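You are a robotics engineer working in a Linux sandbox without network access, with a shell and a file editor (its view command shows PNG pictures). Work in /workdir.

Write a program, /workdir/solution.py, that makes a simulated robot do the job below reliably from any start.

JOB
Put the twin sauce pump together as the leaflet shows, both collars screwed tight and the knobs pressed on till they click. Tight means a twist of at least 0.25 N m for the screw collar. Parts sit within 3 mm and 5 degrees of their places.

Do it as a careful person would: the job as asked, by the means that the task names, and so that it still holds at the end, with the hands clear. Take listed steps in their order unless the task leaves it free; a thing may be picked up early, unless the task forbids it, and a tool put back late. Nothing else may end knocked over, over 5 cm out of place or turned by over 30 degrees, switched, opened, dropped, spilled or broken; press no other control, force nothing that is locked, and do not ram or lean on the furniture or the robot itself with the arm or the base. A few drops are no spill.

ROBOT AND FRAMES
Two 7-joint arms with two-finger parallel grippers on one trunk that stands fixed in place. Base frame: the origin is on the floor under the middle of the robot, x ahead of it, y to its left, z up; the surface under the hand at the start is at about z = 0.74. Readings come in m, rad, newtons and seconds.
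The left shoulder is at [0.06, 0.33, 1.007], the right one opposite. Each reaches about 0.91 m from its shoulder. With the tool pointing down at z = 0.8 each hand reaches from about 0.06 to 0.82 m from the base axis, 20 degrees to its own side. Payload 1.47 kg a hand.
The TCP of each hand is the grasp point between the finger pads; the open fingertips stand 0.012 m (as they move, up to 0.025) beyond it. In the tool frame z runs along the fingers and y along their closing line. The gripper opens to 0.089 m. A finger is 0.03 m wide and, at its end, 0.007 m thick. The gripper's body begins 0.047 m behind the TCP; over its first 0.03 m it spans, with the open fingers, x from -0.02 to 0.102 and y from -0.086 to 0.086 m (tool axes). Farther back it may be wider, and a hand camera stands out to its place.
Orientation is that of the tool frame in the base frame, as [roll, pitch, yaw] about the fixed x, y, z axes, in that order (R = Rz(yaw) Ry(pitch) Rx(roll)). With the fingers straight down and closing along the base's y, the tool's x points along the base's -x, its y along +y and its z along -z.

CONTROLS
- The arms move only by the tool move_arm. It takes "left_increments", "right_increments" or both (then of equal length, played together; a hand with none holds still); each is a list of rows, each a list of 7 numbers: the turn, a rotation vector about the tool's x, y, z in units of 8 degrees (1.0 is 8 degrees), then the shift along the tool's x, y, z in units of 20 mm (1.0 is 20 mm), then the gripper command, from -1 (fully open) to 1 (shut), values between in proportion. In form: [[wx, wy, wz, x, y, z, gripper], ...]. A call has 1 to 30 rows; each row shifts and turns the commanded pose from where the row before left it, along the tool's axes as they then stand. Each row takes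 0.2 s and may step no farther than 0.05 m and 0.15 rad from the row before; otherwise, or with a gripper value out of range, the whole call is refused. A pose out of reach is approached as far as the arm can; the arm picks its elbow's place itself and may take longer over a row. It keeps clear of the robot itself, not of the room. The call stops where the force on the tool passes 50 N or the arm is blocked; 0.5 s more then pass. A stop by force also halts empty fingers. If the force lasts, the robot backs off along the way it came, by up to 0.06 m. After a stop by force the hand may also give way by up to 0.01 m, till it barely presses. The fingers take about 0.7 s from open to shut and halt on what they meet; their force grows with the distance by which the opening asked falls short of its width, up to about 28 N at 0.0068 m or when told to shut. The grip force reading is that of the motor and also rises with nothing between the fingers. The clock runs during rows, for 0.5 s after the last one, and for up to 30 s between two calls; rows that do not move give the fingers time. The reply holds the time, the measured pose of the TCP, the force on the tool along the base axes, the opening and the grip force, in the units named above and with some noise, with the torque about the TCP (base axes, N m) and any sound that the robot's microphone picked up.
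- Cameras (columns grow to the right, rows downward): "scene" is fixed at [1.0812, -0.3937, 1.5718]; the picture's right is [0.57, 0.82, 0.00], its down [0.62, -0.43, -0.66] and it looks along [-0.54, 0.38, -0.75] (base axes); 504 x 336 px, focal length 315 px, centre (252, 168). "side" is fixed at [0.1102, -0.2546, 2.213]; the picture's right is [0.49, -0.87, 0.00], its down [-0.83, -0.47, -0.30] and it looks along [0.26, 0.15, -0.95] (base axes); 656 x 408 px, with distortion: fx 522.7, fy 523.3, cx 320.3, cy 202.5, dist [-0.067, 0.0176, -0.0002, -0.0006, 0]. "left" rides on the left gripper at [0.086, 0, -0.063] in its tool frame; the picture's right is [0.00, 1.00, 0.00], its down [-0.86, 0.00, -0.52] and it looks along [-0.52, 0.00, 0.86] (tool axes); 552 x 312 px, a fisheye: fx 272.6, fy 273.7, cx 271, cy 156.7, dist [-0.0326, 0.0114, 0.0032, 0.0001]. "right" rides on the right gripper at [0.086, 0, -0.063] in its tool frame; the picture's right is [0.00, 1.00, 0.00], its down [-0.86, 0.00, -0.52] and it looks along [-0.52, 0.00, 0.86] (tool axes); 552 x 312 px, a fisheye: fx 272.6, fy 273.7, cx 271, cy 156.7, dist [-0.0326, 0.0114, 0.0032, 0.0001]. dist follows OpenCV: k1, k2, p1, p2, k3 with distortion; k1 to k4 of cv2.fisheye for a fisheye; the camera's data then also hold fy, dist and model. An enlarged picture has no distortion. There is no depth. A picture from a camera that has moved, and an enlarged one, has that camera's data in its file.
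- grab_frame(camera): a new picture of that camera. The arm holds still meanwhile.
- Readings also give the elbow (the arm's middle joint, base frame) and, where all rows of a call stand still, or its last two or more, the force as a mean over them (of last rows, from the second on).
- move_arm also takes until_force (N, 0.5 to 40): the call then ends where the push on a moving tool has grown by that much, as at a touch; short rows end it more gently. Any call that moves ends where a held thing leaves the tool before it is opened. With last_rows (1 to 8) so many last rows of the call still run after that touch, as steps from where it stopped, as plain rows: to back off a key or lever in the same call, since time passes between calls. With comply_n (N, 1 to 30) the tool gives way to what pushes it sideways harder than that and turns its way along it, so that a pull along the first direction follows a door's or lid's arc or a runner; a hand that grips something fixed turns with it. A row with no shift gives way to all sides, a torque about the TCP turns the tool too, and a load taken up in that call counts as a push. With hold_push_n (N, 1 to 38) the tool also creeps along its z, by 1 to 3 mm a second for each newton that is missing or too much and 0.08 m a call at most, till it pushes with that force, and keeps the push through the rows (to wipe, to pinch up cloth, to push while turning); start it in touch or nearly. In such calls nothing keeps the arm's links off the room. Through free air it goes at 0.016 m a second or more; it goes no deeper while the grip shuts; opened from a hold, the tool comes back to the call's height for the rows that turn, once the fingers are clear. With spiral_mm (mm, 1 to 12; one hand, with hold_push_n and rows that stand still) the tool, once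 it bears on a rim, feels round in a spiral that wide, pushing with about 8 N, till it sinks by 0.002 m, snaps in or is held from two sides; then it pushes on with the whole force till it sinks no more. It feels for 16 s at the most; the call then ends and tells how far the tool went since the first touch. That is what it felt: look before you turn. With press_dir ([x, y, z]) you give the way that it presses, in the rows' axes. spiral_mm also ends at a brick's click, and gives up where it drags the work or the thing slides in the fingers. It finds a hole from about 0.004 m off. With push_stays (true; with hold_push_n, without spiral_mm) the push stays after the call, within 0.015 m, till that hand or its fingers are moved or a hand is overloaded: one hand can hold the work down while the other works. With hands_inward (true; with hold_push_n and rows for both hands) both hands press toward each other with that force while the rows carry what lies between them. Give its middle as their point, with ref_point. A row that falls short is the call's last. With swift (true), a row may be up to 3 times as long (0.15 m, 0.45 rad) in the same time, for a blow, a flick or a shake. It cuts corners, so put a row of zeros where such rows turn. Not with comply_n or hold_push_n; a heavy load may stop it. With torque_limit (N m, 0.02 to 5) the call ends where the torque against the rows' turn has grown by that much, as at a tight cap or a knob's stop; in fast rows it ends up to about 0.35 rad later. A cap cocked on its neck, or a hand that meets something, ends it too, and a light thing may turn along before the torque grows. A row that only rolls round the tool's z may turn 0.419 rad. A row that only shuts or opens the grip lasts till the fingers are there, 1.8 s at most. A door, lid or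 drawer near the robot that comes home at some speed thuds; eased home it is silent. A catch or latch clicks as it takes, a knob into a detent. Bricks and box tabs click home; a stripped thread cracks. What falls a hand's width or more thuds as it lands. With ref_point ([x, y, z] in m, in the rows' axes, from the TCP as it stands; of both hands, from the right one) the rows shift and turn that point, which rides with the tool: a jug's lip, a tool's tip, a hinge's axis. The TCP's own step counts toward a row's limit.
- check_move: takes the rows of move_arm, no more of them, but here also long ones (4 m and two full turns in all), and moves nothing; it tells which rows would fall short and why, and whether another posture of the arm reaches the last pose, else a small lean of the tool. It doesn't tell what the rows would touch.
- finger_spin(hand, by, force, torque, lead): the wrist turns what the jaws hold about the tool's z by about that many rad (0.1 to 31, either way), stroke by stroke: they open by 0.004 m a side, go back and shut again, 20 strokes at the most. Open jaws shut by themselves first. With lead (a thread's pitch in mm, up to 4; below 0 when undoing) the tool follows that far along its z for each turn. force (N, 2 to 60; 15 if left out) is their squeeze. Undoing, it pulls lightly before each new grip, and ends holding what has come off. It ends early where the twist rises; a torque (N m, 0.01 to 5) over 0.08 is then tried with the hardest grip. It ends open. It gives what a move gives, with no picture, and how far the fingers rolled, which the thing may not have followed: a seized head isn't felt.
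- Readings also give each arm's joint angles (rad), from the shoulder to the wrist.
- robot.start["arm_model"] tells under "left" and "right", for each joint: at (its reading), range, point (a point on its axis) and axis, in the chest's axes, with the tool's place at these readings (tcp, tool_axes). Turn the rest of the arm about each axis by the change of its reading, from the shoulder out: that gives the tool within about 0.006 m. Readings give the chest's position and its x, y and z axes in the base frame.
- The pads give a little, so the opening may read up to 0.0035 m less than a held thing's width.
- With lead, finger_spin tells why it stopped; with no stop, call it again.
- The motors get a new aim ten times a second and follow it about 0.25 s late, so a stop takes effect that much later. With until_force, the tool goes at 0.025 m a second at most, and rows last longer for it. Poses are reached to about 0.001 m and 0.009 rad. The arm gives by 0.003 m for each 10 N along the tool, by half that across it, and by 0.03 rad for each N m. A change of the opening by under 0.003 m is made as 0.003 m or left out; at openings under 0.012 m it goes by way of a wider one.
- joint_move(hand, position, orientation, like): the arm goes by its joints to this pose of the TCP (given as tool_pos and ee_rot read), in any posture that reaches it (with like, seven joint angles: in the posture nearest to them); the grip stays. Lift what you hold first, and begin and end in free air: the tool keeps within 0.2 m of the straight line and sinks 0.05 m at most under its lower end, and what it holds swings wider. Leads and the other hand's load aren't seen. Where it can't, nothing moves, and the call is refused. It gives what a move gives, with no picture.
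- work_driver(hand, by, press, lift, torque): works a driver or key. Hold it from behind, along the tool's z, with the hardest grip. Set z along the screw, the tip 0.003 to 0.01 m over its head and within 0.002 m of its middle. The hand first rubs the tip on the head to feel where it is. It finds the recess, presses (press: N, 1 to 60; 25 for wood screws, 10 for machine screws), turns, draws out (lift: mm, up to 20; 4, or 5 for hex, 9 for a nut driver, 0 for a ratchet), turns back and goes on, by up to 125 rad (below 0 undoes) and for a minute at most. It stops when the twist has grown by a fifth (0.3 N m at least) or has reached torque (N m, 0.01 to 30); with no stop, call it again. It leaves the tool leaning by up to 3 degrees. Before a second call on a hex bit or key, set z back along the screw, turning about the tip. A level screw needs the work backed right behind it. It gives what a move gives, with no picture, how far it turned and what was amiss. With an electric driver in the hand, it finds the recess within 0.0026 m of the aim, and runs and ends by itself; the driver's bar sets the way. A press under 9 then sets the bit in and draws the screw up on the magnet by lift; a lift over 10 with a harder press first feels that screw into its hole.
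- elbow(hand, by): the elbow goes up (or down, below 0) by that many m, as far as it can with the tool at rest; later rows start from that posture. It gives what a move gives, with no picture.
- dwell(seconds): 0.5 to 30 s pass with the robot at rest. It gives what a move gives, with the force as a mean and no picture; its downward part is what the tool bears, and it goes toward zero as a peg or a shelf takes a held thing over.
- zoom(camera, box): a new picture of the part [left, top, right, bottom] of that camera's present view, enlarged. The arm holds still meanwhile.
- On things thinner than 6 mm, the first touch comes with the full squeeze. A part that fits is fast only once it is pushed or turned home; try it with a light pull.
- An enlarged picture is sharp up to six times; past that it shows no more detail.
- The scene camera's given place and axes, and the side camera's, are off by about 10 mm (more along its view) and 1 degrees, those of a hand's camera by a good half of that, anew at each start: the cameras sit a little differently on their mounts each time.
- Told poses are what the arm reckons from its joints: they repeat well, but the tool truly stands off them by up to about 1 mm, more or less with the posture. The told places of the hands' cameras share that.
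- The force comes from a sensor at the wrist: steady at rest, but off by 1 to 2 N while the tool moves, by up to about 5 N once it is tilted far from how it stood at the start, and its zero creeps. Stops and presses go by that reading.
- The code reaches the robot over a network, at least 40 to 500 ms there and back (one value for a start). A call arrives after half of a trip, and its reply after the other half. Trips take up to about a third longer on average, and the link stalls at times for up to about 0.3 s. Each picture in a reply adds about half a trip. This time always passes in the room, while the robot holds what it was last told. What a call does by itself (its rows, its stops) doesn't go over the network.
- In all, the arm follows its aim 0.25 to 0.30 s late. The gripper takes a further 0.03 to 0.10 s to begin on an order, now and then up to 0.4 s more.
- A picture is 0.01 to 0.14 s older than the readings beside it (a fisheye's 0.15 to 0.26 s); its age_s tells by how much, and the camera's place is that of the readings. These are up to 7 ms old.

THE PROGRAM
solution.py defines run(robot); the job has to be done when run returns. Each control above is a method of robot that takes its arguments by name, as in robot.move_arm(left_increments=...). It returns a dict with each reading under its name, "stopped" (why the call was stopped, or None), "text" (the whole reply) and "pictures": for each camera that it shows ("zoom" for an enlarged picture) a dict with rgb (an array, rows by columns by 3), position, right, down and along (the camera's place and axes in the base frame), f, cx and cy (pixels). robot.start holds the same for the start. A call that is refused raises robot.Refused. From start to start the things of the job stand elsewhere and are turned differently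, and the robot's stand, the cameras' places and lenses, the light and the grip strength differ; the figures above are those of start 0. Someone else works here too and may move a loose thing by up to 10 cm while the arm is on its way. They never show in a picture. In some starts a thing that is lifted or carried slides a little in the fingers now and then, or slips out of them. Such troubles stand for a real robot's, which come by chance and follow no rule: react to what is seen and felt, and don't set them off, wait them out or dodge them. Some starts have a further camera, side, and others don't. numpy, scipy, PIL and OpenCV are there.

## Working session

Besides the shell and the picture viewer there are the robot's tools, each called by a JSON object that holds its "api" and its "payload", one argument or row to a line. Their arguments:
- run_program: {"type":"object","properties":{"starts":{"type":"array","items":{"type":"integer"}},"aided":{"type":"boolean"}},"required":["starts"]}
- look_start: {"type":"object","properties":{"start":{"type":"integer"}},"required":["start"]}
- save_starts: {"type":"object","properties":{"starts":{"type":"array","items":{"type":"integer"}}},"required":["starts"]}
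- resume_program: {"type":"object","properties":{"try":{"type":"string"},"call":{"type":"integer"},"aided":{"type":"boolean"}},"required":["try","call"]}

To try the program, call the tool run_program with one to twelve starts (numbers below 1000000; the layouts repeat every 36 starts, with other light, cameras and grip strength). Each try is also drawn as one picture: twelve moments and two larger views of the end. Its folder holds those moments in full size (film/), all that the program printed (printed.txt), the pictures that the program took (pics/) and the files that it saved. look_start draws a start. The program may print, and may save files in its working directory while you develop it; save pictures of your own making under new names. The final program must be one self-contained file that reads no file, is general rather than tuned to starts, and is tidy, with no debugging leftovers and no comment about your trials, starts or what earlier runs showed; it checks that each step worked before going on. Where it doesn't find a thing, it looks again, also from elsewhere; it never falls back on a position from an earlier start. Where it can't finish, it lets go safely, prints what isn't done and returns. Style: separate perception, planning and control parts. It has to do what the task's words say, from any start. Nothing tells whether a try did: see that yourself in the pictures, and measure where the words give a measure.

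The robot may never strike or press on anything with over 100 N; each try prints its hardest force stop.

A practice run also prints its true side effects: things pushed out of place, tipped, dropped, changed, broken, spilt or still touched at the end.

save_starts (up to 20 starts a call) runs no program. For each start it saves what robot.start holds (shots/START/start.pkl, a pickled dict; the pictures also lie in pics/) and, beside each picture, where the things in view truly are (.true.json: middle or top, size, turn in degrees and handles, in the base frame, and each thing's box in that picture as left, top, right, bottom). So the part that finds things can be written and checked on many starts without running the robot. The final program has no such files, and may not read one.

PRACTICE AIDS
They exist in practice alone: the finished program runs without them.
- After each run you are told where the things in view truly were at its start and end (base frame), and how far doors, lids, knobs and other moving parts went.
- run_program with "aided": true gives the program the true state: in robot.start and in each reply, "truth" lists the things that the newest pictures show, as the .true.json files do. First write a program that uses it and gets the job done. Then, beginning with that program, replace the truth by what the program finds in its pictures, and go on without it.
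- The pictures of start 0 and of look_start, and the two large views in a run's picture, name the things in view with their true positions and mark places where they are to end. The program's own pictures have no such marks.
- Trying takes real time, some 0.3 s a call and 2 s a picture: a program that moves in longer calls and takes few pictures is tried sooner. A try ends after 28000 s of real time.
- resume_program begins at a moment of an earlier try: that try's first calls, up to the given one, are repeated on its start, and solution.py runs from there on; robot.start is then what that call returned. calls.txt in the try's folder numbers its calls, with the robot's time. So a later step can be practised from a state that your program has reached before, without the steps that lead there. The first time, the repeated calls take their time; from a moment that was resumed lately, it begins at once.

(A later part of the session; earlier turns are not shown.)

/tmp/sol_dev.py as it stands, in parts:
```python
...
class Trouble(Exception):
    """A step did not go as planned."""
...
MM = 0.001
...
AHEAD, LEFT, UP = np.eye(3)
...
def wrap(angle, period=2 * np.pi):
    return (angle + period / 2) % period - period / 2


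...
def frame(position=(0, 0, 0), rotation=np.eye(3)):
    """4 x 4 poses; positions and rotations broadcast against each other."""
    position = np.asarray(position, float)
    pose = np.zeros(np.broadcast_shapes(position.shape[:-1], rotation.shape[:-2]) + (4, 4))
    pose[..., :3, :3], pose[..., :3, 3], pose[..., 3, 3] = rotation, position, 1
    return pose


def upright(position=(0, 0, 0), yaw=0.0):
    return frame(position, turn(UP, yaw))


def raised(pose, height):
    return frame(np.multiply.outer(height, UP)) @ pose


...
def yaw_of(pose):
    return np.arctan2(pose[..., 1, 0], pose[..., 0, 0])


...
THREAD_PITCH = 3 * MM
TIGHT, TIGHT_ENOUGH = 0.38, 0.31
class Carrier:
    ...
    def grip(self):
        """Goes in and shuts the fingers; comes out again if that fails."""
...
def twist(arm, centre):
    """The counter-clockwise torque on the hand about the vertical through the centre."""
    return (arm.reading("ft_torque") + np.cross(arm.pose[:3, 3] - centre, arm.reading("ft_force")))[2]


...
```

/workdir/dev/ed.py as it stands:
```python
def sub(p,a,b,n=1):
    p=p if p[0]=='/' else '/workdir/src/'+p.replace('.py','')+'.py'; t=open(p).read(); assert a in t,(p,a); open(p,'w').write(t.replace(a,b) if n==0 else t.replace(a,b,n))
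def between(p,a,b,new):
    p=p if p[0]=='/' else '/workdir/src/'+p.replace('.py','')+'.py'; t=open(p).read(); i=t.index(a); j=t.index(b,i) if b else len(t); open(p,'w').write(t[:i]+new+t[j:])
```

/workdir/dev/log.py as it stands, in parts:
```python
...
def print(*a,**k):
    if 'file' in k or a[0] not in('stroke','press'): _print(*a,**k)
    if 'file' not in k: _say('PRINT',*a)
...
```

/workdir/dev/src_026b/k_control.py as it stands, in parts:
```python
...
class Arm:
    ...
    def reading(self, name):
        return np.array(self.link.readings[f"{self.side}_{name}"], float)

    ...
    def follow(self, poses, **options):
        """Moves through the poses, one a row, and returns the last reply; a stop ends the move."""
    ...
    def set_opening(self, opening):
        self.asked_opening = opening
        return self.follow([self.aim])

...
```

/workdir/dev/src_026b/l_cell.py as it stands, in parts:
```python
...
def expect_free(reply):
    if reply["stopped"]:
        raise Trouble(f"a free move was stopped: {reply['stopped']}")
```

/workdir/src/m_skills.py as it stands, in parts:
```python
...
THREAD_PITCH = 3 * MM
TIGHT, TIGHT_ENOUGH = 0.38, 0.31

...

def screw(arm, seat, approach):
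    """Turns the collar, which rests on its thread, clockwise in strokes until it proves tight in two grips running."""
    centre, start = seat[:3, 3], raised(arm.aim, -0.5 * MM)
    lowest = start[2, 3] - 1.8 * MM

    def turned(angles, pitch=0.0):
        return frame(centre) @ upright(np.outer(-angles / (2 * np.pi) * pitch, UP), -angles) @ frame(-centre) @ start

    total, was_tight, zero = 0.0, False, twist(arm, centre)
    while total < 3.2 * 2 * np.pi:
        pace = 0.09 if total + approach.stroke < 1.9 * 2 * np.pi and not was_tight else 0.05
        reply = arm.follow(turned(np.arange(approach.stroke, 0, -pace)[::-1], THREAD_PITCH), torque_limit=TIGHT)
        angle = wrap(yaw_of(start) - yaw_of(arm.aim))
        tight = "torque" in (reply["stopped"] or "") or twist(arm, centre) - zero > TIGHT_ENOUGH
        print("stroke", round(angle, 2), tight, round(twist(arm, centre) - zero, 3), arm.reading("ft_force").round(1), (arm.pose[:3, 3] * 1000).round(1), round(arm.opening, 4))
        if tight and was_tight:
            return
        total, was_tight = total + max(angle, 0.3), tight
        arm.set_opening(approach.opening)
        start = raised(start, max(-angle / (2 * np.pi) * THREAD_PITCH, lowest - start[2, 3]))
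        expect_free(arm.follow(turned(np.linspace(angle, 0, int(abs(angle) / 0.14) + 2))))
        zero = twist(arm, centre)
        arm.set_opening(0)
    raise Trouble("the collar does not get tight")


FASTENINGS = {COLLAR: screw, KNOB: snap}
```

```bash
cd /workdir/dev; python3 - <<'E'
from ed import *
between('m_skills','def screw(arm, seat, approach):','FASTENINGS = {','''def twist_borne(arm, centre, poses, zero):
    """Winds the hand on through the poses, at rest in each, until the collar bears enough twist; gives that twist."""
    for pose in poses:
        arm.follow([pose] * 3)
        borne = twist(arm, centre) - zero
        print("stroke", round(borne, 3), arm.reading("ft_force").round(1), np.degrees(yaw_of(arm.pose)).round(1), [t["yaw"] for t in arm.link.readings.get("truth", ()) if "collar" in t["name"]])
        if borne > TIGHT:
            break
    return borne


def screw(arm, seat, approach):
    """Turns the collar, which rests on its thread, clockwise in strokes until it stops and proves tight in a new grip."""
    centre, start = seat[:3, 3], raised(arm.aim, -0.5 * MM)
    lowest = start[2, 3] - 1.8 * MM

    def turned(angles, pitch=0.0):
        return frame(centre) @ upright(np.outer(-angles / (2 * np.pi) * pitch, UP), -angles) @ frame(-centre) @ start

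    total, stopped, zero = 0.0, False, 0.0
    while total < 3.2 * 2 * np.pi:
        if stopped and (borne := twist_borne(arm, centre, turned(np.arange(1, 20) * 0.015), zero)) > TIGHT:
            print(f"A collar is tight at {borne:.2f} N m.")
            return
        pace = 0.09 if total + approach.stroke < 1.9 * 2 * np.pi else 0.05
        angles = np.arange(approach.stroke, wrap(yaw_of(start) - yaw_of(arm.aim)) + 0.005, -pace)[::-1]
        stopped = "torque" in (arm.follow(turned(angles, THREAD_PITCH), torque_limit=STOP_TWIST)["stopped"] or "")
        angle = wrap(yaw_of(start) - yaw_of(arm.aim))
        print("stroke", round(angle, 2), stopped, arm.reading("ft_force").round(1), (arm.pose[:3, 3] * 1000).round(1), round(arm.opening, 4))
        total += max(angle, 0.3)
        arm.set_opening(approach.opening)
        start = raised(start, max(-angle / (2 * np.pi) * THREAD_PITCH, lowest - start[2, 3]))
        expect_free(arm.follow(turned(np.linspace(angle, 0, int(abs(angle) / 0.14) + 2))))
        zero = twist(arm, centre)
        arm.set_opening(0)
    raise Trouble("the collar does not get tight")


''')
sub('m_skills','TIGHT, TIGHT_ENOUGH = 0.38, 0.31','STOP_TWIST, TIGHT = 0.38, 0.32  # The job asks for 0.25 N m.')
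E
cat ../src/k_control.py ../src/l_cell.py
```

```text
# ======================================================================================
# Control
# ======================================================================================

NO_LOAD = np.zeros((0, 4))


class Link:
    """The connection to the robot; it keeps the newest readings."""

    def __init__(self, robot):
        self.robot, self.readings = robot, dict(robot.start)

    def call(self, control, **arguments):
        try:
            reply = getattr(self.robot, control)(**arguments)
        except self.robot.Refused as refusal:
            raise Refusal(f"{control} was refused: {refusal}") from refusal
        self.readings.update(reply)
        return reply


class Arm:
    """One arm with its gripper and camera. Rows are relative, so the commanded pose is tracked here."""

    def __init__(self, link, side):
        self.link, self.side = link, side
        self.kinematics = Kinematics(link.readings, side)
        self.camera = Camera(link.readings["pictures"][side])
        self.aim = self.pose
        self.asked_opening = self.opening
        self.load = NO_LOAD  # Points over the part that it holds, in the tool frame.

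    def reading(self, name):
        return np.array(self.link.readings[f"{self.side}_{name}"], float)

    @property
    def pose(self):
        return frame(self.reading("tool_pos"), Rotation.from_euler("xyz", self.reading("ee_rot")).as_matrix())

    @property
    def eye(self):
        return (self.pose @ CAMERA_POSE)[:3, 3]

    @property
    def joints(self):
        return self.reading("joint angles")

    @property
    def opening(self):
        return float(self.reading("opening"))

    def spheres(self):
        return np.vstack([np.column_stack(self.kinematics.link_spheres(self.joints)),
                          place_spheres(gripper_spheres(self.opening), self.pose)])

    def hand_spheres(self):
        return np.vstack([gripper_spheres(self.opening), self.load])

    def bulk(self):
        """Spheres that cover the arm and what it holds."""
        return np.vstack([self.spheres(), place_spheres(self.load + (0, 0, 0, 12 * MM), self.pose)])

    def rows(self, poses):
        """Rows that lead through the poses, and where they end. The robot takes shifts in whole tenths of a millimetre."""
        rows, aim, grip = [], self.aim, np.clip(1 - 2 * self.asked_opening / FULL_OPENING, -1, 1)
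        for pose in poses:
            step = np.linalg.inv(aim) @ pose
            rotation, shift = np.round(rotation_vector(step[:3, :3]), 4), np.round(step[:3, 3], 4)
            rows.append(np.r_[rotation / (8 * DEG), shift / 0.02, grip].tolist())
            aim = aim @ frame(shift, rotation_matrix(rotation))
        return rows, aim

    def follow(self, poses, **options):
        """Moves through the poses, one a row, and returns the last reply; a stop ends the move."""
        for first in range(0, len(poses), 30):
            rows, aim = self.rows(poses[first:first + 30])
            reply = self.link.call("move_arm", **{f"{self.side}_increments": rows}, **options)
            self.aim = self.pose if reply["stopped"] else aim
            if reply["stopped"]:
                break
        return reply

    def move(self, target, step=0.02, **options):
        """Moves in a straight line, by at most step a row."""
        shift = target[:3, 3] - self.aim[:3, 3]
        rotation = rotation_vector(self.aim[:3, :3].T @ target[:3, :3])
        count = int(max(np.linalg.norm(shift) / step, np.linalg.norm(rotation) / 0.1)) + 1
        parts = np.arange(1, count + 1)[:, None] / count
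        return self.follow(frame(self.aim[:3, 3] + parts * shift, self.aim[:3, :3] @ rotation_matrix(parts * rotation)), **options)

    def set_opening(self, opening):
        self.asked_opening = opening
        return self.follow([self.aim])

    def swing(self, joints):
        """Goes by the joints to a posture."""
        pose = self.kinematics.forward(joints)[2]
        angles = Rotation.from_matrix(pose[:3, :3]).as_euler("xyz")
        reply = self.link.call("joint_move", hand=self.side, position=pose[:3, 3].tolist(),
                               orientation=angles.tolist(), like=joints.tolist())
        self.aim = self.pose if reply["stopped"] else pose
        return reply

    def photograph(self, points, hidden_by):
        reply = self.link.call("zoom", camera=self.side, box=self.camera.zoom_box(self.pose, points))
        return Picture(reply["pictures"]["zoom"], self.camera, hidden_by)

    def rest(self, seconds=0.5):
        return self.link.call("dwell", seconds=seconds)


class Cell:
    """Both arms in their room: free moves and pictures."""

    def __init__(self, robot):
        self.link = Link(robot)
        self.arms = {side: Arm(self.link, side) for side in ("left", "right")}
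        self.scene = Scene([Picture(robot.start["pictures"][side], arm.camera, self.spheres()) for side, arm in self.arms.items()])
        self.parked = {}  # The spheres of each arm where it waits.
        self.at_work = set()

    def other(self, arm):
        return self.arms["right" if arm.side == "left" else "left"]

    def nearer_arm(self, point):
        return self.arms["left" if point[1] > 0.03 else "right"]

    def spheres(self):
        return np.vstack([arm.spheres() for arm in self.arms.values()])

    def space(self, arm, without=None):
        other = self.other(arm)
        return Space(arm.kinematics, self.scene.prisms(without), self.parked.get(other, other.spheres()), self.scene.ceiling())

    def spaces(self, without):
        return {side: self.space(arm, without) for side, arm in self.arms.items()}

    def travel(self, arm, joints, settle=True, alone=True):
        """Takes the arm through free air to a posture; if alone, once the other arm is out of its way."""
        if alone and self.other(arm) in self.at_work:
            self.park(self.other(arm))
        space, barred = replace(self.space(arm), other_arm=self.other(arm).bulk()), []
        while True:
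            route = space.route(arm.joints, joints, arm.hand_spheres(), barred)
            if route is None or len(barred) > 8:
                raise NoRoute("there is no free route for the arm")
            self.at_work.add(arm)
            try:
                for posture in route:
                    expect_free(arm.swing(posture))
                break
            except Refusal:
                barred.append((arm.joints, posture))
        if settle:
            arm.rest()

    def park(self, arm):
        outward = arm.kinematics.outward
        poses = frame((0.30, 0.27 if outward > 0 else -0.36, 1.18), pointing_down(outward * np.array([90, 120, 150]) * DEG, 0))
        joints, cost = self.space(arm).postures(poses[:, None])
        self.travel(arm, joints[cost.argmin(), 0], settle=False, alone=False)
        self.parked[arm] = arm.spheres()
        self.at_work.remove(arm)

    def close_up(self, arm, points, margin=12 * MM):
        return arm.photograph(np.vstack([points + margin * axis for axis in (AHEAD, -AHEAD, LEFT, -LEFT)]), self.spheres())

    def views(self, arm, target, radius, stances):
        """Pictures of the target from each yaw, lean and distance that the arm can come near to."""
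        pictures = []
        for yaw, lean, distance in stances:
            joints = self.space(arm).viewpoint(target, arm.kinematics.outward * yaw * DEG, lean * DEG, distance)
            if joints is not None:
                with contextlib.suppress(NoRoute):
                    self.travel(arm, joints)
                    pictures.append(arm.photograph(target + radius * ring_round(target - arm.eye, 12), self.spheres()))
        return pictures


def expect_free(reply):
    if reply["stopped"]:
        raise Trouble(f"a free move was stopped: {reply['stopped']}")
```

```bash
cd /workdir/dev; sed -i 's/readings.get("truth", ())/readings.get("truth") or ()/' ../src/m_skills.py; python3 build.py log.py inject.py
```

```text
2621 lines
```

{"api": "run_program", "payload": {
  "starts": [60,61,62,63,64,65,66,67,68,69,70,71],
  "aided": true
}}

```text
start 60: the program ran to its end; ended at 1689 s after 766 calls; force stops 0; side effects: none; picture: runs/029_start60/film.png
truly, at the start (base frame, m): pump stand middle [0.643, -0.037, 0.762], turned -89.0 degrees; drip tray middle [0.449, -0.073, 0.749], turned 95.0 degrees; red tub middle [0.7, -0.313, 0.787], turned 61.0 degrees; spout lid middle [0.639, 0.285, 0.756], turned -88.0 degrees; pump barrel middle [0.592, 0.385, 0.794], turned 102.0 degrees; valve ball middle [0.46, 0.125, 0.768], turned -81.0 degrees; spring middle [0.761, 0.3, 0.758], turned -67.0 degrees; plunger middle [0.459, 0.418, 0.777], turned -174.0 degrees; brown tub middle [0.667, 0.16, 0.787], turned 84.0 degrees; spout lid middle [0.744, -0.498, 0.756], turned -23.0 degrees; pump barrel middle [0.605, -0.258, 0.794], turned 176.0 degrees; valve ball middle [0.416, -0.288, 0.768], turned -87.0 degrees; spring middle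 [0.478, -0.317, 0.758], turned 159.0 degrees; plunger middle [0.493, -0.401, 0.777], turned 69.0 degrees; screw collar middle [0.568, 0.172, 0.748], turned 59.0 degrees; push knob middle [0.486, 0.342, 0.749], turned 178.0 degrees
truly, at the end (base frame, m): pump stand middle [0.643, -0.037, 0.762], turned -89.0 degrees; drip tray middle [0.579, -0.038, 0.761], turned -89.0 degrees; red tub middle [0.686, 0.023, 0.799], turned 1.0 degrees; spout lid middle [0.639, 0.285, 0.756], turned -87.0 degrees; pump barrel middle [0.592, 0.385, 0.794], turned 102.0 degrees; valve ball middle [0.46, 0.125, 0.768], turned -81.0 degrees; spring middle [0.761, 0.3, 0.758], turned -67.0 degrees; plunger middle [0.459, 0.418, 0.777], turned -174.0 degrees; brown tub middle [0.774, 0.218, 0.782], turned -132.0 degrees; spout lid middle [0.744, -0.498, 0.756], turned -23.0 degrees; pump barrel middle [0.534, -0.184, 0.755], turned -128.0 degrees; valve ball middle [0.416, -0.288, 0.768], turned -87.0 degrees; spring middle [0.478, -0.317, 0.758], turned 159.0 degrees; plunger middle [0.493, -0.401, 0.777], turned 69.0 degrees; screw collar middle [0.568, 0.172, 0.748], turned 59.0 degrees; push knob middle [0.486, 0.342, 0.749], turned 178.0 degrees
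Trouble: a free move was stopped: test drop
Trouble: a free move was stopped: test drop
Trouble: a free move was stopped: test drop
Trouble: there is no free route for the arm
Trouble: there is no free route for the arm
Trouble: there is no free route for the arm
Trouble: there is no free route for the arm
Trouble: there is no free route for the arm
Trouble: there is no free route for the arm
Trouble: there is no free route for the arm
Trouble: there is no free route for the arm
Trouble: there is no free route for the arm
Giving up: too many tries at the brown tub
Not done, still to be fitted: brown tub, lid, lid, barrel, barrel, ball, ball, spring, spring, plunger, plunger, collar, collar, knob, knob

start 61: the program ran to its end; ended at 1359 s after 617 calls; force stops 0; side effects: none; picture: runs/029_start61/film.png
truly, at the start (base frame, m): pump stand middle [0.516, -0.033, 0.762], turned -94.0 degrees; drip tray middle [0.329, -0.014, 0.749], turned 103.0 degrees; red tub middle [0.612, -0.261, 0.787], turned 92.0 degrees; spout lid middle [0.684, 0.355, 0.756], turned 15.0 degrees; pump barrel middle [0.286, 0.346, 0.794], turned -153.0 degrees; valve ball middle [0.335, 0.161, 0.768], turned -90.0 degrees; spring middle [0.507, 0.29, 0.758], turned 140.0 degrees; plunger middle [0.353, 0.408, 0.777], turned -92.0 degrees; brown tub middle [0.602, 0.177, 0.787], turned 24.0 degrees; spout lid middle [0.469, -0.446, 0.756], turned -118.0 degrees; pump barrel middle [0.322, -0.31, 0.799], turned -87.0 degrees; valve ball middle [0.312, -0.153, 0.768], turned -87.0 degrees; spring middle [0.693, -0.389, 0.758], turned -117.0 degrees; plunger middle [0.529, -0.213, 0.777], turned -46.0 degrees; screw collar middle [0.494, 0.155, 0.748],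 turned -69.0 degrees; push knob middle [0.414, 0.302, 0.749], turned -177.0 degrees
truly, at the end (base frame, m): pump stand middle [0.516, -0.033, 0.762], turned -94.0 degrees; drip tray middle [0.452, -0.028, 0.761], turned -94.0 degrees; red tub middle [0.563, 0.024, 0.799], turned -94.0 degrees; spout lid middle [0.522, -0.094, 0.857], turned -94.0 degrees; pump barrel middle [0.555, -0.097, 0.823], turned 79.0 degrees; valve ball middle [0.555, -0.097, 0.812], turned 87.0 degrees; spring middle [0.563, 0.022, 0.839], turned -23.0 degrees; plunger middle [0.353, 0.408, 0.777], turned -92.0 degrees; brown tub middle [0.554, -0.096, 0.799], turned 86.0 degrees; spout lid middle [0.531, 0.027, 0.857], turned -94.0 degrees; pump barrel middle [0.563, 0.024, 0.823], turned -131.0 degrees; valve ball middle [0.564, 0.023, 0.812], turned 89.0 degrees; spring middle [0.555, -0.097, 0.839], turned 137.0 degrees; plunger middle [0.354, -0.238, 0.749], turned 172.0 degrees; screw collar middle [0.494, 0.155, 0.748], turned -69.0 degrees; push knob middle [0.414, 0.302, 0.749], turned -177.0 degrees
Trouble: a free move was stopped: test drop
Trouble: a free move was stopped: test drop
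Trouble: a free move was stopped: test drop
Trouble: a free move was stopped: test drop
Trouble: the spring is not where it was
Trouble: a free move was stopped: test drop
Trouble: there is no way to bring the plunger to its place
Trouble: there is no way to bring the plunger to its place
Trouble: there is no way to bring the plunger to its place
Trouble: there is no way to bring the plunger to its place
Giving up: too many tries at the plunger
Not done, still to be fitted: plunger, plunger, collar, collar, knob, knob

start 62: the program ran to its end; ended at 1787 s after 816 calls; force stops 0; side effects: none; picture: runs/029_start62/film.png
truly, at the start (base frame, m): pump stand middle [0.583, -0.087, 0.762], turned -88.0 degrees; drip tray middle [0.383, -0.065, 0.749], turned 94.0 degrees; red tub middle [0.666, -0.296, 0.787], turned 60.0 degrees; spout lid middle [0.573, 0.285, 0.756], turned -89.0 degrees; pump barrel middle [0.457, 0.26, 0.794], turned 107.0 degrees; valve ball middle [0.381, 0.108, 0.768], turned -85.0 degrees; spring middle [0.57, 0.182, 0.758], turned -34.0 degrees; plunger middle [0.559, 0.113, 0.777], turned -61.0 degrees; brown tub middle [0.697, 0.153, 0.787], turned 103.0 degrees; spout lid middle [0.678, -0.473, 0.756], turned 20.0 degrees; pump barrel middle [0.548, -0.516, 0.794], turned -63.0 degrees; valve ball middle [0.38, -0.274, 0.768], turned -89.0 degrees; spring middle [0.383, -0.515, 0.758], turned 93.0 degrees; plunger middle [0.398, -0.213, 0.777], turned 47.0 degrees; screw collar middle [0.462, 0.086, 0.748], turned -88.0 degrees; push knob middle [0.438, 0.331, 0.749], turned -117.0 degrees
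truly, at the end (base frame, m): pump stand middle [0.583, -0.087, 0.762], turned -88.0 degrees; drip tray middle [0.519, -0.089, 0.761], turned -88.0 degrees; red tub middle [0.624, -0.025, 0.799], turned -178.0 degrees; spout lid middle [0.591, -0.025, 0.857], turned -89.0 degrees; pump barrel middle [0.625, -0.025, 0.823], turned -50.0 degrees; valve ball middle [0.625, -0.025, 0.812], turned 89.0 degrees; spring middle [0.625, -0.026, 0.839], turned -129.0 degrees; plunger middle [0.624, -0.025, 0.894], turned -40.0 degrees; brown tub middle [0.628, -0.146, 0.799], turned 2.0 degrees; spout lid middle [0.595, -0.145, 0.857], turned -90.0 degrees; pump barrel middle [0.628, -0.145, 0.823], turned -102.0 degrees; valve ball middle [0.628, -0.145, 0.812], turned -90.0 degrees; spring middle [0.628, -0.145, 0.839], turned 5.0 degrees; plunger middle [0.628, -0.146, 0.894], turned -56.0 degrees; screw collar middle [0.624, -0.025, 0.871], turned -169.0 degrees; push knob middle [0.624, -0.025, 0.932], turned -62.0 degrees
Trouble: the drip tray is not where it was
Trouble: a free move was stopped: test drop
Trouble: a free move was stopped: test drop
Trouble: a free move was stopped: test drop
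A collar is tight at 0.33 N m.
Trouble: a free move was stopped: test drop
A collar is tight at 0.36 N m.
Trouble: a free move was stopped: test drop
Trouble: a free move was stopped: test drop
The pump is put together.

start 63: the program ran to its end; ended at 2081 s after 941 calls; force stops 0; side effects: pm spring1 on the floor; picture: runs/029_start63/film.png
truly, at the start (base frame, m): pump stand middle [0.626, -0.006, 0.762], turned 7.0 degrees; drip tray middle [0.424, -0.083, 0.749], turned -77.0 degrees; red tub middle [0.663, -0.286, 0.787], turned 34.0 degrees; spout lid middle [0.569, 0.368, 0.756], turned -173.0 degrees; pump barrel middle [0.41, 0.252, 0.794], turned 13.0 degrees; valve ball middle [0.448, 0.101, 0.768], turned -87.0 degrees; spring middle [0.473, 0.36, 0.758], turned -7.0 degrees; plunger middle [0.447, 0.403, 0.777], turned -137.0 degrees; brown tub middle [0.67, 0.223, 0.787], turned -9.0 degrees; spout lid middle [0.637, -0.422, 0.756], turned -90.0 degrees; pump barrel middle [0.497, -0.363, 0.794], turned -12.0 degrees; valve ball middle [0.47, -0.273, 0.768], turned -96.0 degrees; spring middle [0.668, -0.57, 0.758], turned 18.0 degrees; plunger middle [0.523, -0.529, 0.777], turned 137.0 degrees; screw collar middle [0.778, 0.257, 0.748], turned -98.0 degrees; push knob middle [0.54, 0.174, 0.749], turned 30.0 degrees
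truly, at the end (base frame, m): pump stand middle [0.626, -0.006, 0.762], turned 7.0 degrees; drip tray middle [0.633, -0.068, 0.761], turned 7.0 degrees; red tub middle [0.562, 0.03, 0.799], turned 97.0 degrees; spout lid middle [0.684, 0.01, 0.857], turned 6.0 degrees; pump barrel middle [0.681, 0.042, 0.823], turned -116.0 degrees; valve ball middle [0.681, 0.042, 0.812], turned 10.0 degrees; spring middle [0.561, 0.029, 0.839], turned 57.0 degrees; plunger middle [0.447, 0.403, 0.777], turned -137.0 degrees; brown tub middle [0.681, 0.043, 0.799], turned 7.0 degrees; spout lid middle [0.566, -0.003, 0.857], turned 6.0 degrees; pump barrel middle [0.562, 0.03, 0.823], turned 23.0 degrees; valve ball middle [0.561, 0.03, 0.812], turned 50.0 degrees; spring middle [0.629, -0.49, 0.01], turned 129.0 degrees; plunger middle [0.523, -0.529, 0.777], turned 137.0 degrees; screw collar middle [0.778, 0.257, 0.748], turned -98.0 degrees; push knob middle [0.54, 0.174, 0.749], turned 30.0 degrees
Trouble: the red tub is not where it was
Trouble: a free move was stopped: test drop
Trouble: a free move was stopped: test drop
Trouble: a free move was stopped: test drop
Trouble: the spring is not where it was
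Trouble: the spring is not where it was
Trouble: the spring is not where it was
Trouble: the spring is not where it was
Trouble: the fingers do not hold the spring
Trouble: the spring is not where it was
Trouble: the fingers do not hold the spring
Trouble: the spring is not where it was
Trouble: the spring is not where it was
Trouble: the fingers do not hold the spring
Giving up: too many tries at the spring
Not done, still to be fitted: spring, plunger, plunger, collar, collar, knob, knob

start 64: the program ran to its end; ended at 1542 s after 788 calls; force stops 0; side effects: none; picture: runs/029_start64/film.png
truly, at the start (base frame, m): pump stand middle [0.687, -0.074, 0.762], turned -94.0 degrees; drip tray middle [0.503, -0.027, 0.749], turned -104.0 degrees; red tub middle [0.71, -0.307, 0.787], turned 171.0 degrees; spout lid middle [0.613, 0.333, 0.756], turned -68.0 degrees; pump barrel middle [0.659, 0.216, 0.794], turned -73.0 degrees; valve ball middle [0.485, 0.111, 0.768], turned -90.0 degrees; spring middle [0.433, 0.167, 0.758], turned -115.0 degrees; plunger middle [0.441, 0.22, 0.777], turned 5.0 degrees; brown tub middle [0.702, 0.127, 0.787], turned -5.0 degrees; spout lid middle [0.512, -0.542, 0.756], turned 88.0 degrees; pump barrel middle [0.617, -0.312, 0.794], turned 51.0 degrees; valve ball middle [0.473, -0.291, 0.768], turned -95.0 degrees; spring middle [0.482, -0.203, 0.758], turned 124.0 degrees; plunger middle [0.532, -0.234, 0.777], turned 6.0 degrees; screw collar middle [0.565, 0.179, 0.748], turned 15.0 degrees; push knob middle [0.769, 0.227, 0.749], turned -162.0 degrees
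truly, at the end (base frame, m): pump stand middle [0.687, -0.074, 0.762], turned -94.0 degrees; drip tray middle [0.623, -0.07, 0.761], turned 87.0 degrees; red tub middle [0.733, -0.017, 0.799], turned 175.0 degrees; spout lid middle [0.7, -0.013, 0.857], turned -97.0 degrees; pump barrel middle [0.726, -0.137, 0.823], turned -62.0 degrees; valve ball middle [0.733, -0.018, 0.812], turned 172.0 degrees; spring middle [0.731, -0.017, 0.839], turned 102.0 degrees; plunger middle [0.732, -0.017, 0.894], turned -112.0 degrees; brown tub middle [0.725, -0.137, 0.799], turned -5.0 degrees; spout lid middle [0.693, -0.133, 0.857], turned -97.0 degrees; pump barrel middle [0.732, -0.018, 0.823], turned 137.0 degrees; valve ball middle [0.726, -0.137, 0.812], turned -140.0 degrees; spring middle [0.726, -0.136, 0.839], turned -21.0 degrees; plunger middle [0.725, -0.137, 0.894], turned -146.0 degrees; screw collar middle [0.726, -0.137, 0.871], turned -41.0 degrees; push knob middle [0.732, -0.017, 0.932], turned 147.0 degrees
Trouble: a free move was stopped: test drop
Trouble: a free move was stopped: test drop
Trouble: a free move was stopped: test drop
Trouble: a free move was stopped: test drop
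Trouble: a free move was stopped: test drop
A collar is tight at 0.40 N m.
A collar is tight at 0.33 N m.
The pump is put together.

start 65: the program ran to its end; ended at 810 s after 332 calls; force stops 0; side effects: none; picture: runs/029_start65/film.png
truly, at the start (base frame, m): pump stand middle [0.544, -0.04, 0.762], turned -94.0 degrees; drip tray middle [0.331, -0.028, 0.749], turned -86.0 degrees; red tub middle [0.562, -0.256, 0.787], turned -99.0 degrees; spout lid middle [0.569, 0.357, 0.756], turned 0.0 degrees; pump barrel middle [0.747, 0.264, 0.794], turned 120.0 degrees; valve ball middle [0.307, 0.127, 0.768], turned -91.0 degrees; spring middle [0.474, 0.432, 0.758], turned 21.0 degrees; plunger middle [0.444, 0.24, 0.777], turned 129.0 degrees; brown tub middle [0.583, 0.182, 0.787], turned 49.0 degrees; spout lid middle [0.508, -0.471, 0.756], turned -44.0 degrees; pump barrel middle [0.379, -0.44, 0.794], turned -142.0 degrees; valve ball middle [0.367, -0.166, 0.768], turned -91.0 degrees; spring middle [0.295, -0.199, 0.758], turned -46.0 degrees; plunger middle [0.483, -0.298, 0.777], turned -163.0 degrees; screw collar middle [0.428, 0.174, 0.748], turned -103.0 degrees; push knob middle [0.389, 0.34, 0.749], turned 152.0 degrees
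truly, at the end (base frame, m): pump stand middle [0.544, -0.04, 0.762], turned -94.0 degrees; drip tray middle [0.481, -0.035, 0.761], turned 86.0 degrees; red tub middle [0.591, 0.017, 0.799], turned -4.0 degrees; spout lid middle [0.551, -0.099, 0.857], turned -94.0 degrees; pump barrel middle [0.808, 0.215, 0.756], turned 80.0 degrees; valve ball middle [0.307, 0.127, 0.768], turned -91.0 degrees; spring middle [0.474, 0.432, 0.758], turned 21.0 degrees; plunger middle [0.444, 0.24, 0.777], turned 129.0 degrees; brown tub middle [0.583, -0.102, 0.799], turned 86.0 degrees; spout lid middle [0.559, 0.019, 0.857], turned -94.0 degrees; pump barrel middle [0.592, 0.017, 0.823], turned -91.0 degrees; valve ball middle [0.367, -0.166, 0.768], turned -91.0 degrees; spring middle [0.295, -0.199, 0.758], turned -46.0 degrees; plunger middle [0.483, -0.298, 0.777], turned -163.0 degrees; screw collar middle [0.428, 0.174, 0.748], turned -103.0 degrees; push knob middle [0.389, 0.34, 0.749], turned 152.0 degrees
Trouble: a free move was stopped: test drop
Trouble: a free move was stopped: test drop
Trouble: there is no way to bring the barrel to its place
Trouble: there is no way to bring the barrel to its place
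Trouble: there is no way to bring the barrel to its place
Giving up: too many tries at the barrel
Not done, still to be fitted: barrel, ball, ball, spring, spring, plunger, plunger, collar, collar, knob, knob

start 66: the program ran to its end; ended at 1501 s after 801 calls; force stops 0; side effects: none; picture: runs/029_start66/film.png
truly, at the start (base frame, m): pump stand middle [0.597, 0.044, 0.762], turned -91.0 degrees; drip tray middle [0.427, 0.014, 0.749], turned -83.0 degrees; red tub middle [0.608, -0.165, 0.787], turned -68.0 degrees; spout lid middle [0.702, 0.456, 0.756], turned 59.0 degrees; pump barrel middle [0.563, 0.334, 0.794], turned -130.0 degrees; valve ball middle [0.441, 0.242, 0.768], turned -87.0 degrees; spring middle [0.375, 0.321, 0.758], turned 11.0 degrees; plunger middle [0.382, 0.156, 0.777], turned -163.0 degrees; brown tub middle [0.694, 0.301, 0.787], turned -2.0 degrees; spout lid middle [0.831, -0.371, 0.756], turned 53.0 degrees; pump barrel middle [0.475, -0.411, 0.794], turned 123.0 degrees; valve ball middle [0.435, -0.165, 0.768], turned -90.0 degrees; spring middle [0.679, -0.289, 0.758], turned 30.0 degrees; plunger middle [0.641, -0.415, 0.777], turned -138.0 degrees; screw collar middle [0.518, 0.226, 0.748], turned -160.0 degrees; push knob middle [0.605, 0.252, 0.749], turned -161.0 degrees
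truly, at the end (base frame, m): pump stand middle [0.597, 0.044, 0.762], turned -91.0 degrees; drip tray middle [0.533, 0.045, 0.761], turned 89.0 degrees; red tub middle [0.641, 0.103, 0.799], turned 178.0 degrees; spout lid middle [0.608, 0.105, 0.857], turned -94.0 degrees; pump barrel middle [0.641, 0.103, 0.823], turned 162.0 degrees; valve ball middle [0.641, 0.103, 0.812], turned 86.0 degrees; spring middle [0.642, 0.103, 0.839], turned -54.0 degrees; plunger middle [0.64, 0.103, 0.894], turned -80.0 degrees; brown tub middle [0.638, -0.017, 0.799], turned -2.0 degrees; spout lid middle [0.605, -0.015, 0.857], turned -93.0 degrees; pump barrel middle [0.637, -0.017, 0.823], turned 65.0 degrees; valve ball middle [0.637, -0.017, 0.812], turned -93.0 degrees; spring middle [0.638, -0.017, 0.839], turned -22.0 degrees; plunger middle [0.638, -0.017, 0.894], turned -92.0 degrees; screw collar middle [0.641, 0.103, 0.871], turned -168.0 degrees; push knob middle [0.64, 0.103, 0.932], turned -146.0 degrees
Trouble: a free move was stopped: test drop
Trouble: a free move was stopped: test drop
Trouble: a free move was stopped: test drop
A collar is tight at 0.39 N m.
Trouble: a free move was stopped: test drop
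A collar is tight at 0.35 N m.
Trouble: a free move was stopped: test drop
Trouble: the fingers do not hold the knob
Trouble: a free move was stopped: test drop
The pump is put together.

start 67: the program ran to its end; ended at 1400 s after 746 calls; force stops 0; side effects: none; picture: runs/029_start67/film.png
truly, at the start (base frame, m): pump stand middle [0.625, 0.069, 0.762], turned -172.0 degrees; drip tray middle [0.422, 0.104, 0.749], turned 85.0 degrees; red tub middle [0.682, -0.119, 0.787], turned -84.0 degrees; spout lid middle [0.591, 0.459, 0.756], turned 99.0 degrees; pump barrel middle [0.406, 0.471, 0.794], turned 32.0 degrees; valve ball middle [0.435, 0.261, 0.768], turned -90.0 degrees; spring middle [0.479, 0.424, 0.758], turned -104.0 degrees; plunger middle [0.467, 0.524, 0.777], turned -163.0 degrees; brown tub middle [0.668, 0.293, 0.787], turned -93.0 degrees; spout lid middle [0.801, -0.311, 0.756], turned 5.0 degrees; pump barrel middle [0.497, -0.121, 0.794], turned -25.0 degrees; valve ball middle [0.43, -0.139, 0.768], turned -92.0 degrees; spring middle [0.53, -0.252, 0.758], turned -98.0 degrees; plunger middle [0.393, -0.209, 0.777], turned -48.0 degrees; screw collar middle [0.563, 0.297, 0.748], turned 122.0 degrees; push knob middle [0.802, 0.404, 0.749], turned -24.0 degrees
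truly, at the end (base frame, m): pump stand middle [0.625, 0.069, 0.762], turned -172.0 degrees; drip tray middle [0.617, 0.132, 0.761], turned -172.0 degrees; red tub middle [0.69, 0.035, 0.799], turned -84.0 degrees; spout lid middle [0.688, 0.067, 0.857], turned -175.0 degrees; pump barrel middle [0.691, 0.035, 0.823], turned -122.0 degrees; valve ball middle [0.691, 0.034, 0.812], turned 11.0 degrees; spring middle [0.691, 0.035, 0.839], turned -133.0 degrees; plunger middle [0.69, 0.035, 0.894], turned 140.0 degrees; brown tub middle [0.572, 0.019, 0.799], turned 6.0 degrees; spout lid middle [0.569, 0.051, 0.857], turned -176.0 degrees; pump barrel middle [0.571, 0.019, 0.823], turned 156.0 degrees; valve ball middle [0.571, 0.019, 0.812], turned -176.0 degrees; spring middle [0.572, 0.02, 0.839], turned -115.0 degrees; plunger middle [0.571, 0.019, 0.894], turned 143.0 degrees; screw collar middle [0.69, 0.035, 0.871], turned 8.0 degrees; push knob middle [0.69, 0.035, 0.932], turned -57.0 degrees
Trouble: a free move was stopped: test drop
Trouble: a free move was stopped: test drop
Trouble: a free move was stopped: test drop
Trouble: a free move was stopped: test drop
A collar is tight at 0.34 N m.
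A collar is tight at 0.36 N m.
Trouble: a free move was stopped: test drop
Trouble: a free move was stopped: test drop
The pump is put together.

start 68: the program ran to its end; ended at 1904 s after 988 calls; force stops 0; side effects: none; picture: runs/029_start68/film.png
truly, at the start (base frame, m): pump stand middle [0.578, -0.062, 0.762], turned -92.0 degrees; drip tray middle [0.398, -0.061, 0.749], turned -77.0 degrees; red tub middle [0.655, -0.284, 0.787], turned 40.0 degrees; spout lid middle [0.694, 0.335, 0.756], turned 128.0 degrees; pump barrel middle [0.335, 0.177, 0.794], turned -97.0 degrees; valve ball middle [0.385, 0.111, 0.768], turned -90.0 degrees; spring middle [0.446, 0.371, 0.758], turned -39.0 degrees; plunger middle [0.551, 0.247, 0.777], turned -120.0 degrees; brown tub middle [0.7, 0.158, 0.787], turned -76.0 degrees; spout lid middle [0.619, -0.421, 0.756], turned 93.0 degrees; pump barrel middle [0.53, -0.529, 0.794], turned -30.0 degrees; valve ball middle [0.355, -0.265, 0.768], turned -80.0 degrees; spring middle [0.464, -0.366, 0.758], turned -170.0 degrees; plunger middle [0.429, -0.477, 0.777], turned 90.0 degrees; screw collar middle [0.465, 0.12, 0.748], turned 125.0 degrees; push knob middle [0.51, 0.372, 0.749], turned 10.0 degrees
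truly, at the end (base frame, m): pump stand middle [0.579, -0.062, 0.762], turned -92.0 degrees; drip tray middle [0.515, -0.06, 0.761], turned 88.0 degrees; red tub middle [0.623, -0.003, 0.799], turned -3.0 degrees; spout lid middle [0.59, 0.0, 0.857], turned -95.0 degrees; pump barrel middle [0.623, -0.003, 0.823], turned 141.0 degrees; valve ball middle [0.619, -0.123, 0.812], turned -166.0 degrees; spring middle [0.623, -0.002, 0.839], turned -51.0 degrees; plunger middle [0.623, -0.003, 0.894], turned 144.0 degrees; brown tub middle [0.619, -0.123, 0.799], turned 177.0 degrees; spout lid middle [0.586, -0.12, 0.857], turned -95.0 degrees; pump barrel middle [0.619, -0.124, 0.823], turned -76.0 degrees; valve ball middle [0.623, -0.003, 0.812], turned 87.0 degrees; spring middle [0.619, -0.123, 0.839], turned 130.0 degrees; plunger middle [0.618, -0.124, 0.894], turned 43.0 degrees; screw collar middle [0.619, -0.123, 0.871], turned 19.0 degrees; push knob middle [0.623, -0.003, 0.932], turned -11.0 degrees
Trouble: a free move was stopped: test drop
Trouble: a free move was stopped: test drop
Trouble: a free move was stopped: test drop
Trouble: the fingers do not hold the brown tub
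Trouble: a free move was stopped: test drop
Trouble: a free move was stopped: test drop
Trouble: a free move was stopped: stopped in row 3 (left hand): the arm was blocked (forearm on something outside); the commanded pose is now the measured one
Trouble: a free move was stopped: stopped in row 3 (left hand): the arm was blocked (forearm on something outside); the commanded pose is now the measured one
Trouble: a free move was stopped: stopped in row 3 (left hand): the arm was blocked (forearm on something outside); the commanded pose is now the measured one
Trouble: a free move was stopped: stopped in row 3 (left hand): the arm was blocked (forearm on something outside); the commanded pose is now the measured one
Trouble: a free move was stopped: stopped in row 3 (left hand): the arm was blocked (forearm on something outside); the commanded pose is now the measured one
Trouble: a free move was stopped: stopped in row 3 (left hand): the arm was blocked (forearm on something outside); the commanded pose is now the measured one
A collar is tight at 0.44 N m.
A collar is tight at 0.37 N m.
The pump is put together.

start 69: the program ran to its end; ended at 1495 s after 727 calls; force stops 0; side effects: none; picture: runs/029_start69/film.png
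truly, at the start (base frame, m): pump stand middle [0.645, -0.078, 0.762], turned -92.0 degrees; drip tray middle [0.413, -0.033, 0.749], turned -86.0 degrees; red tub middle [0.68, -0.304, 0.787], turned -88.0 degrees; spout lid middle [0.651, 0.322, 0.756], turned 169.0 degrees; pump barrel middle [0.441, 0.31, 0.794], turned -62.0 degrees; valve ball middle [0.444, 0.115, 0.768], turned -91.0 degrees; spring middle [0.519, 0.192, 0.758], turned 61.0 degrees; plunger middle [0.383, 0.142, 0.777], turned 171.0 degrees; brown tub middle [0.664, 0.128, 0.787], turned -53.0 degrees; spout lid middle [0.637, -0.422, 0.756], turned -90.0 degrees; pump barrel middle [0.579, -0.534, 0.794], turned 165.0 degrees; valve ball middle [0.451, -0.199, 0.768], turned -80.0 degrees; spring middle [0.485, 0.031, 0.758], turned 169.0 degrees; plunger middle [0.488, -0.459, 0.777], turned -153.0 degrees; screw collar middle [0.521, 0.124, 0.748], turned 95.0 degrees; push knob middle [0.516, 0.358, 0.749], turned 175.0 degrees
truly, at the end (base frame, m): pump stand middle [0.645, -0.078, 0.762], turned -92.0 degrees; drip tray middle [0.582, -0.075, 0.761], turned 88.0 degrees; red tub middle [0.69, -0.02, 0.799], turned -4.0 degrees; spout lid middle [0.657, -0.017, 0.857], turned -95.0 degrees; pump barrel middle [0.689, -0.02, 0.823], turned -26.0 degrees; valve ball middle [0.685, -0.14, 0.812], turned 84.0 degrees; spring middle [0.686, -0.141, 0.839], turned 38.0 degrees; plunger middle [0.685, -0.141, 0.894], turned -168.0 degrees; brown tub middle [0.685, -0.14, 0.799], turned -94.0 degrees; spout lid middle [0.653, -0.137, 0.857], turned -95.0 degrees; pump barrel middle [0.685, -0.14, 0.823], turned 58.0 degrees; valve ball middle [0.689, -0.019, 0.812], turned -153.0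 degrees; spring middle [0.689, -0.02, 0.839], turned -42.0 degrees; plunger middle [0.689, -0.02, 0.894], turned 149.0 degrees; screw collar middle [0.69, -0.02, 0.871], turned 30.0 degrees; push knob middle [0.689, -0.02, 0.932], turned 63.0 degrees
Trouble: a free move was stopped: test drop
Trouble: a free move was stopped: test drop
Trouble: a free move was stopped: test drop
Trouble: a free move was stopped: test drop
Trouble: a free move was stopped: test drop
A collar is tight at 0.35 N m.
A collar is tight at 0.37 N m.
The pump is put together.

start 70: the program ran to its end; ended at 1716 s after 798 calls; force stops 0; side effects: none; picture: runs/029_start70/film.png
truly, at the start (base frame, m): pump stand middle [0.605, -0.041, 0.762], turned -88.0 degrees; drip tray middle [0.449, -0.07, 0.749], turned -87.0 degrees; red tub middle [0.541, -0.347, 0.787], turned 176.0 degrees; spout lid middle [0.684, 0.389, 0.756], turned -121.0 degrees; pump barrel middle [0.448, 0.109, 0.794], turned 48.0 degrees; valve ball middle [0.425, 0.188, 0.768], turned -92.0 degrees; spring middle [0.531, 0.306, 0.758], turned 117.0 degrees; plunger middle [0.459, 0.454, 0.777], turned -9.0 degrees; brown tub middle [0.571, 0.217, 0.787], turned 168.0 degrees; spout lid middle [0.701, -0.477, 0.756], turned 52.0 degrees; pump barrel middle [0.444, -0.438, 0.794], turned -20.0 degrees; valve ball middle [0.435, -0.215, 0.768], turned -90.0 degrees; spring middle [0.619, -0.208, 0.758], turned 137.0 degrees; plunger middle [0.397, -0.291, 0.777], turned 83.0 degrees; screw collar middle [0.531, 0.415, 0.748], turned -95.0 degrees; push knob middle [0.74, 0.215, 0.749], turned -152.0 degrees
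truly, at the end (base frame, m): pump stand middle [0.605, -0.041, 0.762], turned -88.0 degrees; drip tray middle [0.541, -0.044, 0.761], turned 92.0 degrees; red tub middle [0.645, 0.02, 0.799], turned -180.0 degrees; spout lid middle [0.613, 0.021, 0.857], turned -92.0 degrees; pump barrel middle [0.645, 0.02, 0.823], turned -66.0 degrees; valve ball middle [0.649, -0.1, 0.812], turned 99.0 degrees; spring middle [0.645, 0.02, 0.839], turned 9.0 degrees; plunger middle [0.644, 0.02, 0.894], turned 89.0 degrees; brown tub middle [0.648, -0.1, 0.799], turned -179.0 degrees; spout lid middle [0.615, -0.099, 0.857], turned -91.0 degrees; pump barrel middle [0.648, -0.1, 0.823], turned -56.0 degrees; valve ball middle [0.645, 0.02, 0.812], turned -91.0 degrees; spring middle [0.648, -0.1, 0.839], turned 75.0 degrees; plunger middle [0.648, -0.101, 0.894], turned -90.0 degrees; screw collar middle [0.645, 0.02, 0.871], turned 135.0 degrees; push knob middle [0.644, 0.02, 0.932], turned -75.0 degrees
Trouble: a free move was stopped: test drop
Trouble: a free move was stopped: test drop
Trouble: a free move was stopped: test drop
A collar is tight at 0.35 N m.
Trouble: a free move was stopped: test drop
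Trouble: the fingers do not hold the collar
A collar is tight at 0.34 N m.
Trouble: a free move was stopped: test drop
Trouble: a free move was stopped: test drop
The pump is put together.

start 71: the program ran to its end; ended at 1438 s after 734 calls; force stops 0; side effects: none; picture: runs/029_start71/film.png
truly, at the start (base frame, m): pump stand middle [0.602, 0.033, 0.762], turned -94.0 degrees; drip tray middle [0.427, -0.003, 0.749], turned 78.0 degrees; red tub middle [0.567, -0.316, 0.787], turned 15.0 degrees; spout lid middle [0.841, 0.405, 0.756], turned -107.0 degrees; pump barrel middle [0.483, 0.214, 0.794], turned -79.0 degrees; valve ball middle [0.418, 0.256, 0.768], turned -92.0 degrees; spring middle [0.493, 0.292, 0.758], turned 118.0 degrees; plunger middle [0.532, 0.355, 0.777], turned -113.0 degrees; brown tub middle [0.67, 0.238, 0.787], turned -90.0 degrees; spout lid middle [0.767, -0.365, 0.756], turned 131.0 degrees; pump barrel middle [0.515, -0.219, 0.794], turned 13.0 degrees; valve ball middle [0.438, -0.191, 0.768], turned -91.0 degrees; spring middle [0.374, -0.243, 0.758], turned 93.0 degrees; plunger middle [0.488, -0.365, 0.777], turned -7.0 degrees; screw collar middle [0.571, 0.283, 0.748], turned 81.0 degrees; push knob middle [0.687, 0.335, 0.749], turned -106.0 degrees
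truly, at the end (base frame, m): pump stand middle [0.602, 0.033, 0.762], turned -94.0 degrees; drip tray middle [0.539, 0.038, 0.761], turned -94.0 degrees; red tub middle [0.647, 0.091, 0.799], turned -95.0 degrees; spout lid middle [0.615, 0.094, 0.857], turned -97.0 degrees; pump barrel middle [0.647, 0.091, 0.823], turned -169.0 degrees; valve ball middle [0.648, 0.091, 0.812], turned 115.0 degrees; spring middle [0.647, 0.091, 0.839], turned -15.0 degrees; plunger middle [0.647, 0.091, 0.894], turned -179.0 degrees; brown tub middle [0.64, -0.029, 0.799], turned -95.0 degrees; spout lid middle [0.608, -0.025, 0.857], turned -97.0 degrees; pump barrel middle [0.64, -0.03, 0.823], turned -69.0 degrees; valve ball middle [0.641, -0.029, 0.812], turned -97.0 degrees; spring middle [0.64, -0.03, 0.839], turned -170.0 degrees; plunger middle [0.64, -0.03, 0.894], turned -54.0 degrees; screw collar middle [0.647, 0.091, 0.871], turned 16.0 degrees; push knob middle [0.647, 0.091, 0.932], turned 34.0 degrees
Trouble: a free move was stopped: test drop
Trouble: a free move was stopped: test drop
Trouble: a free move was stopped: test drop
Trouble: a free move was stopped: test drop
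A collar is tight at 0.34 N m.
A collar is tight at 0.42 N m.
Trouble: a free move was stopped: test drop
Trouble: a free move was stopped: test drop
The pump is put together.
```

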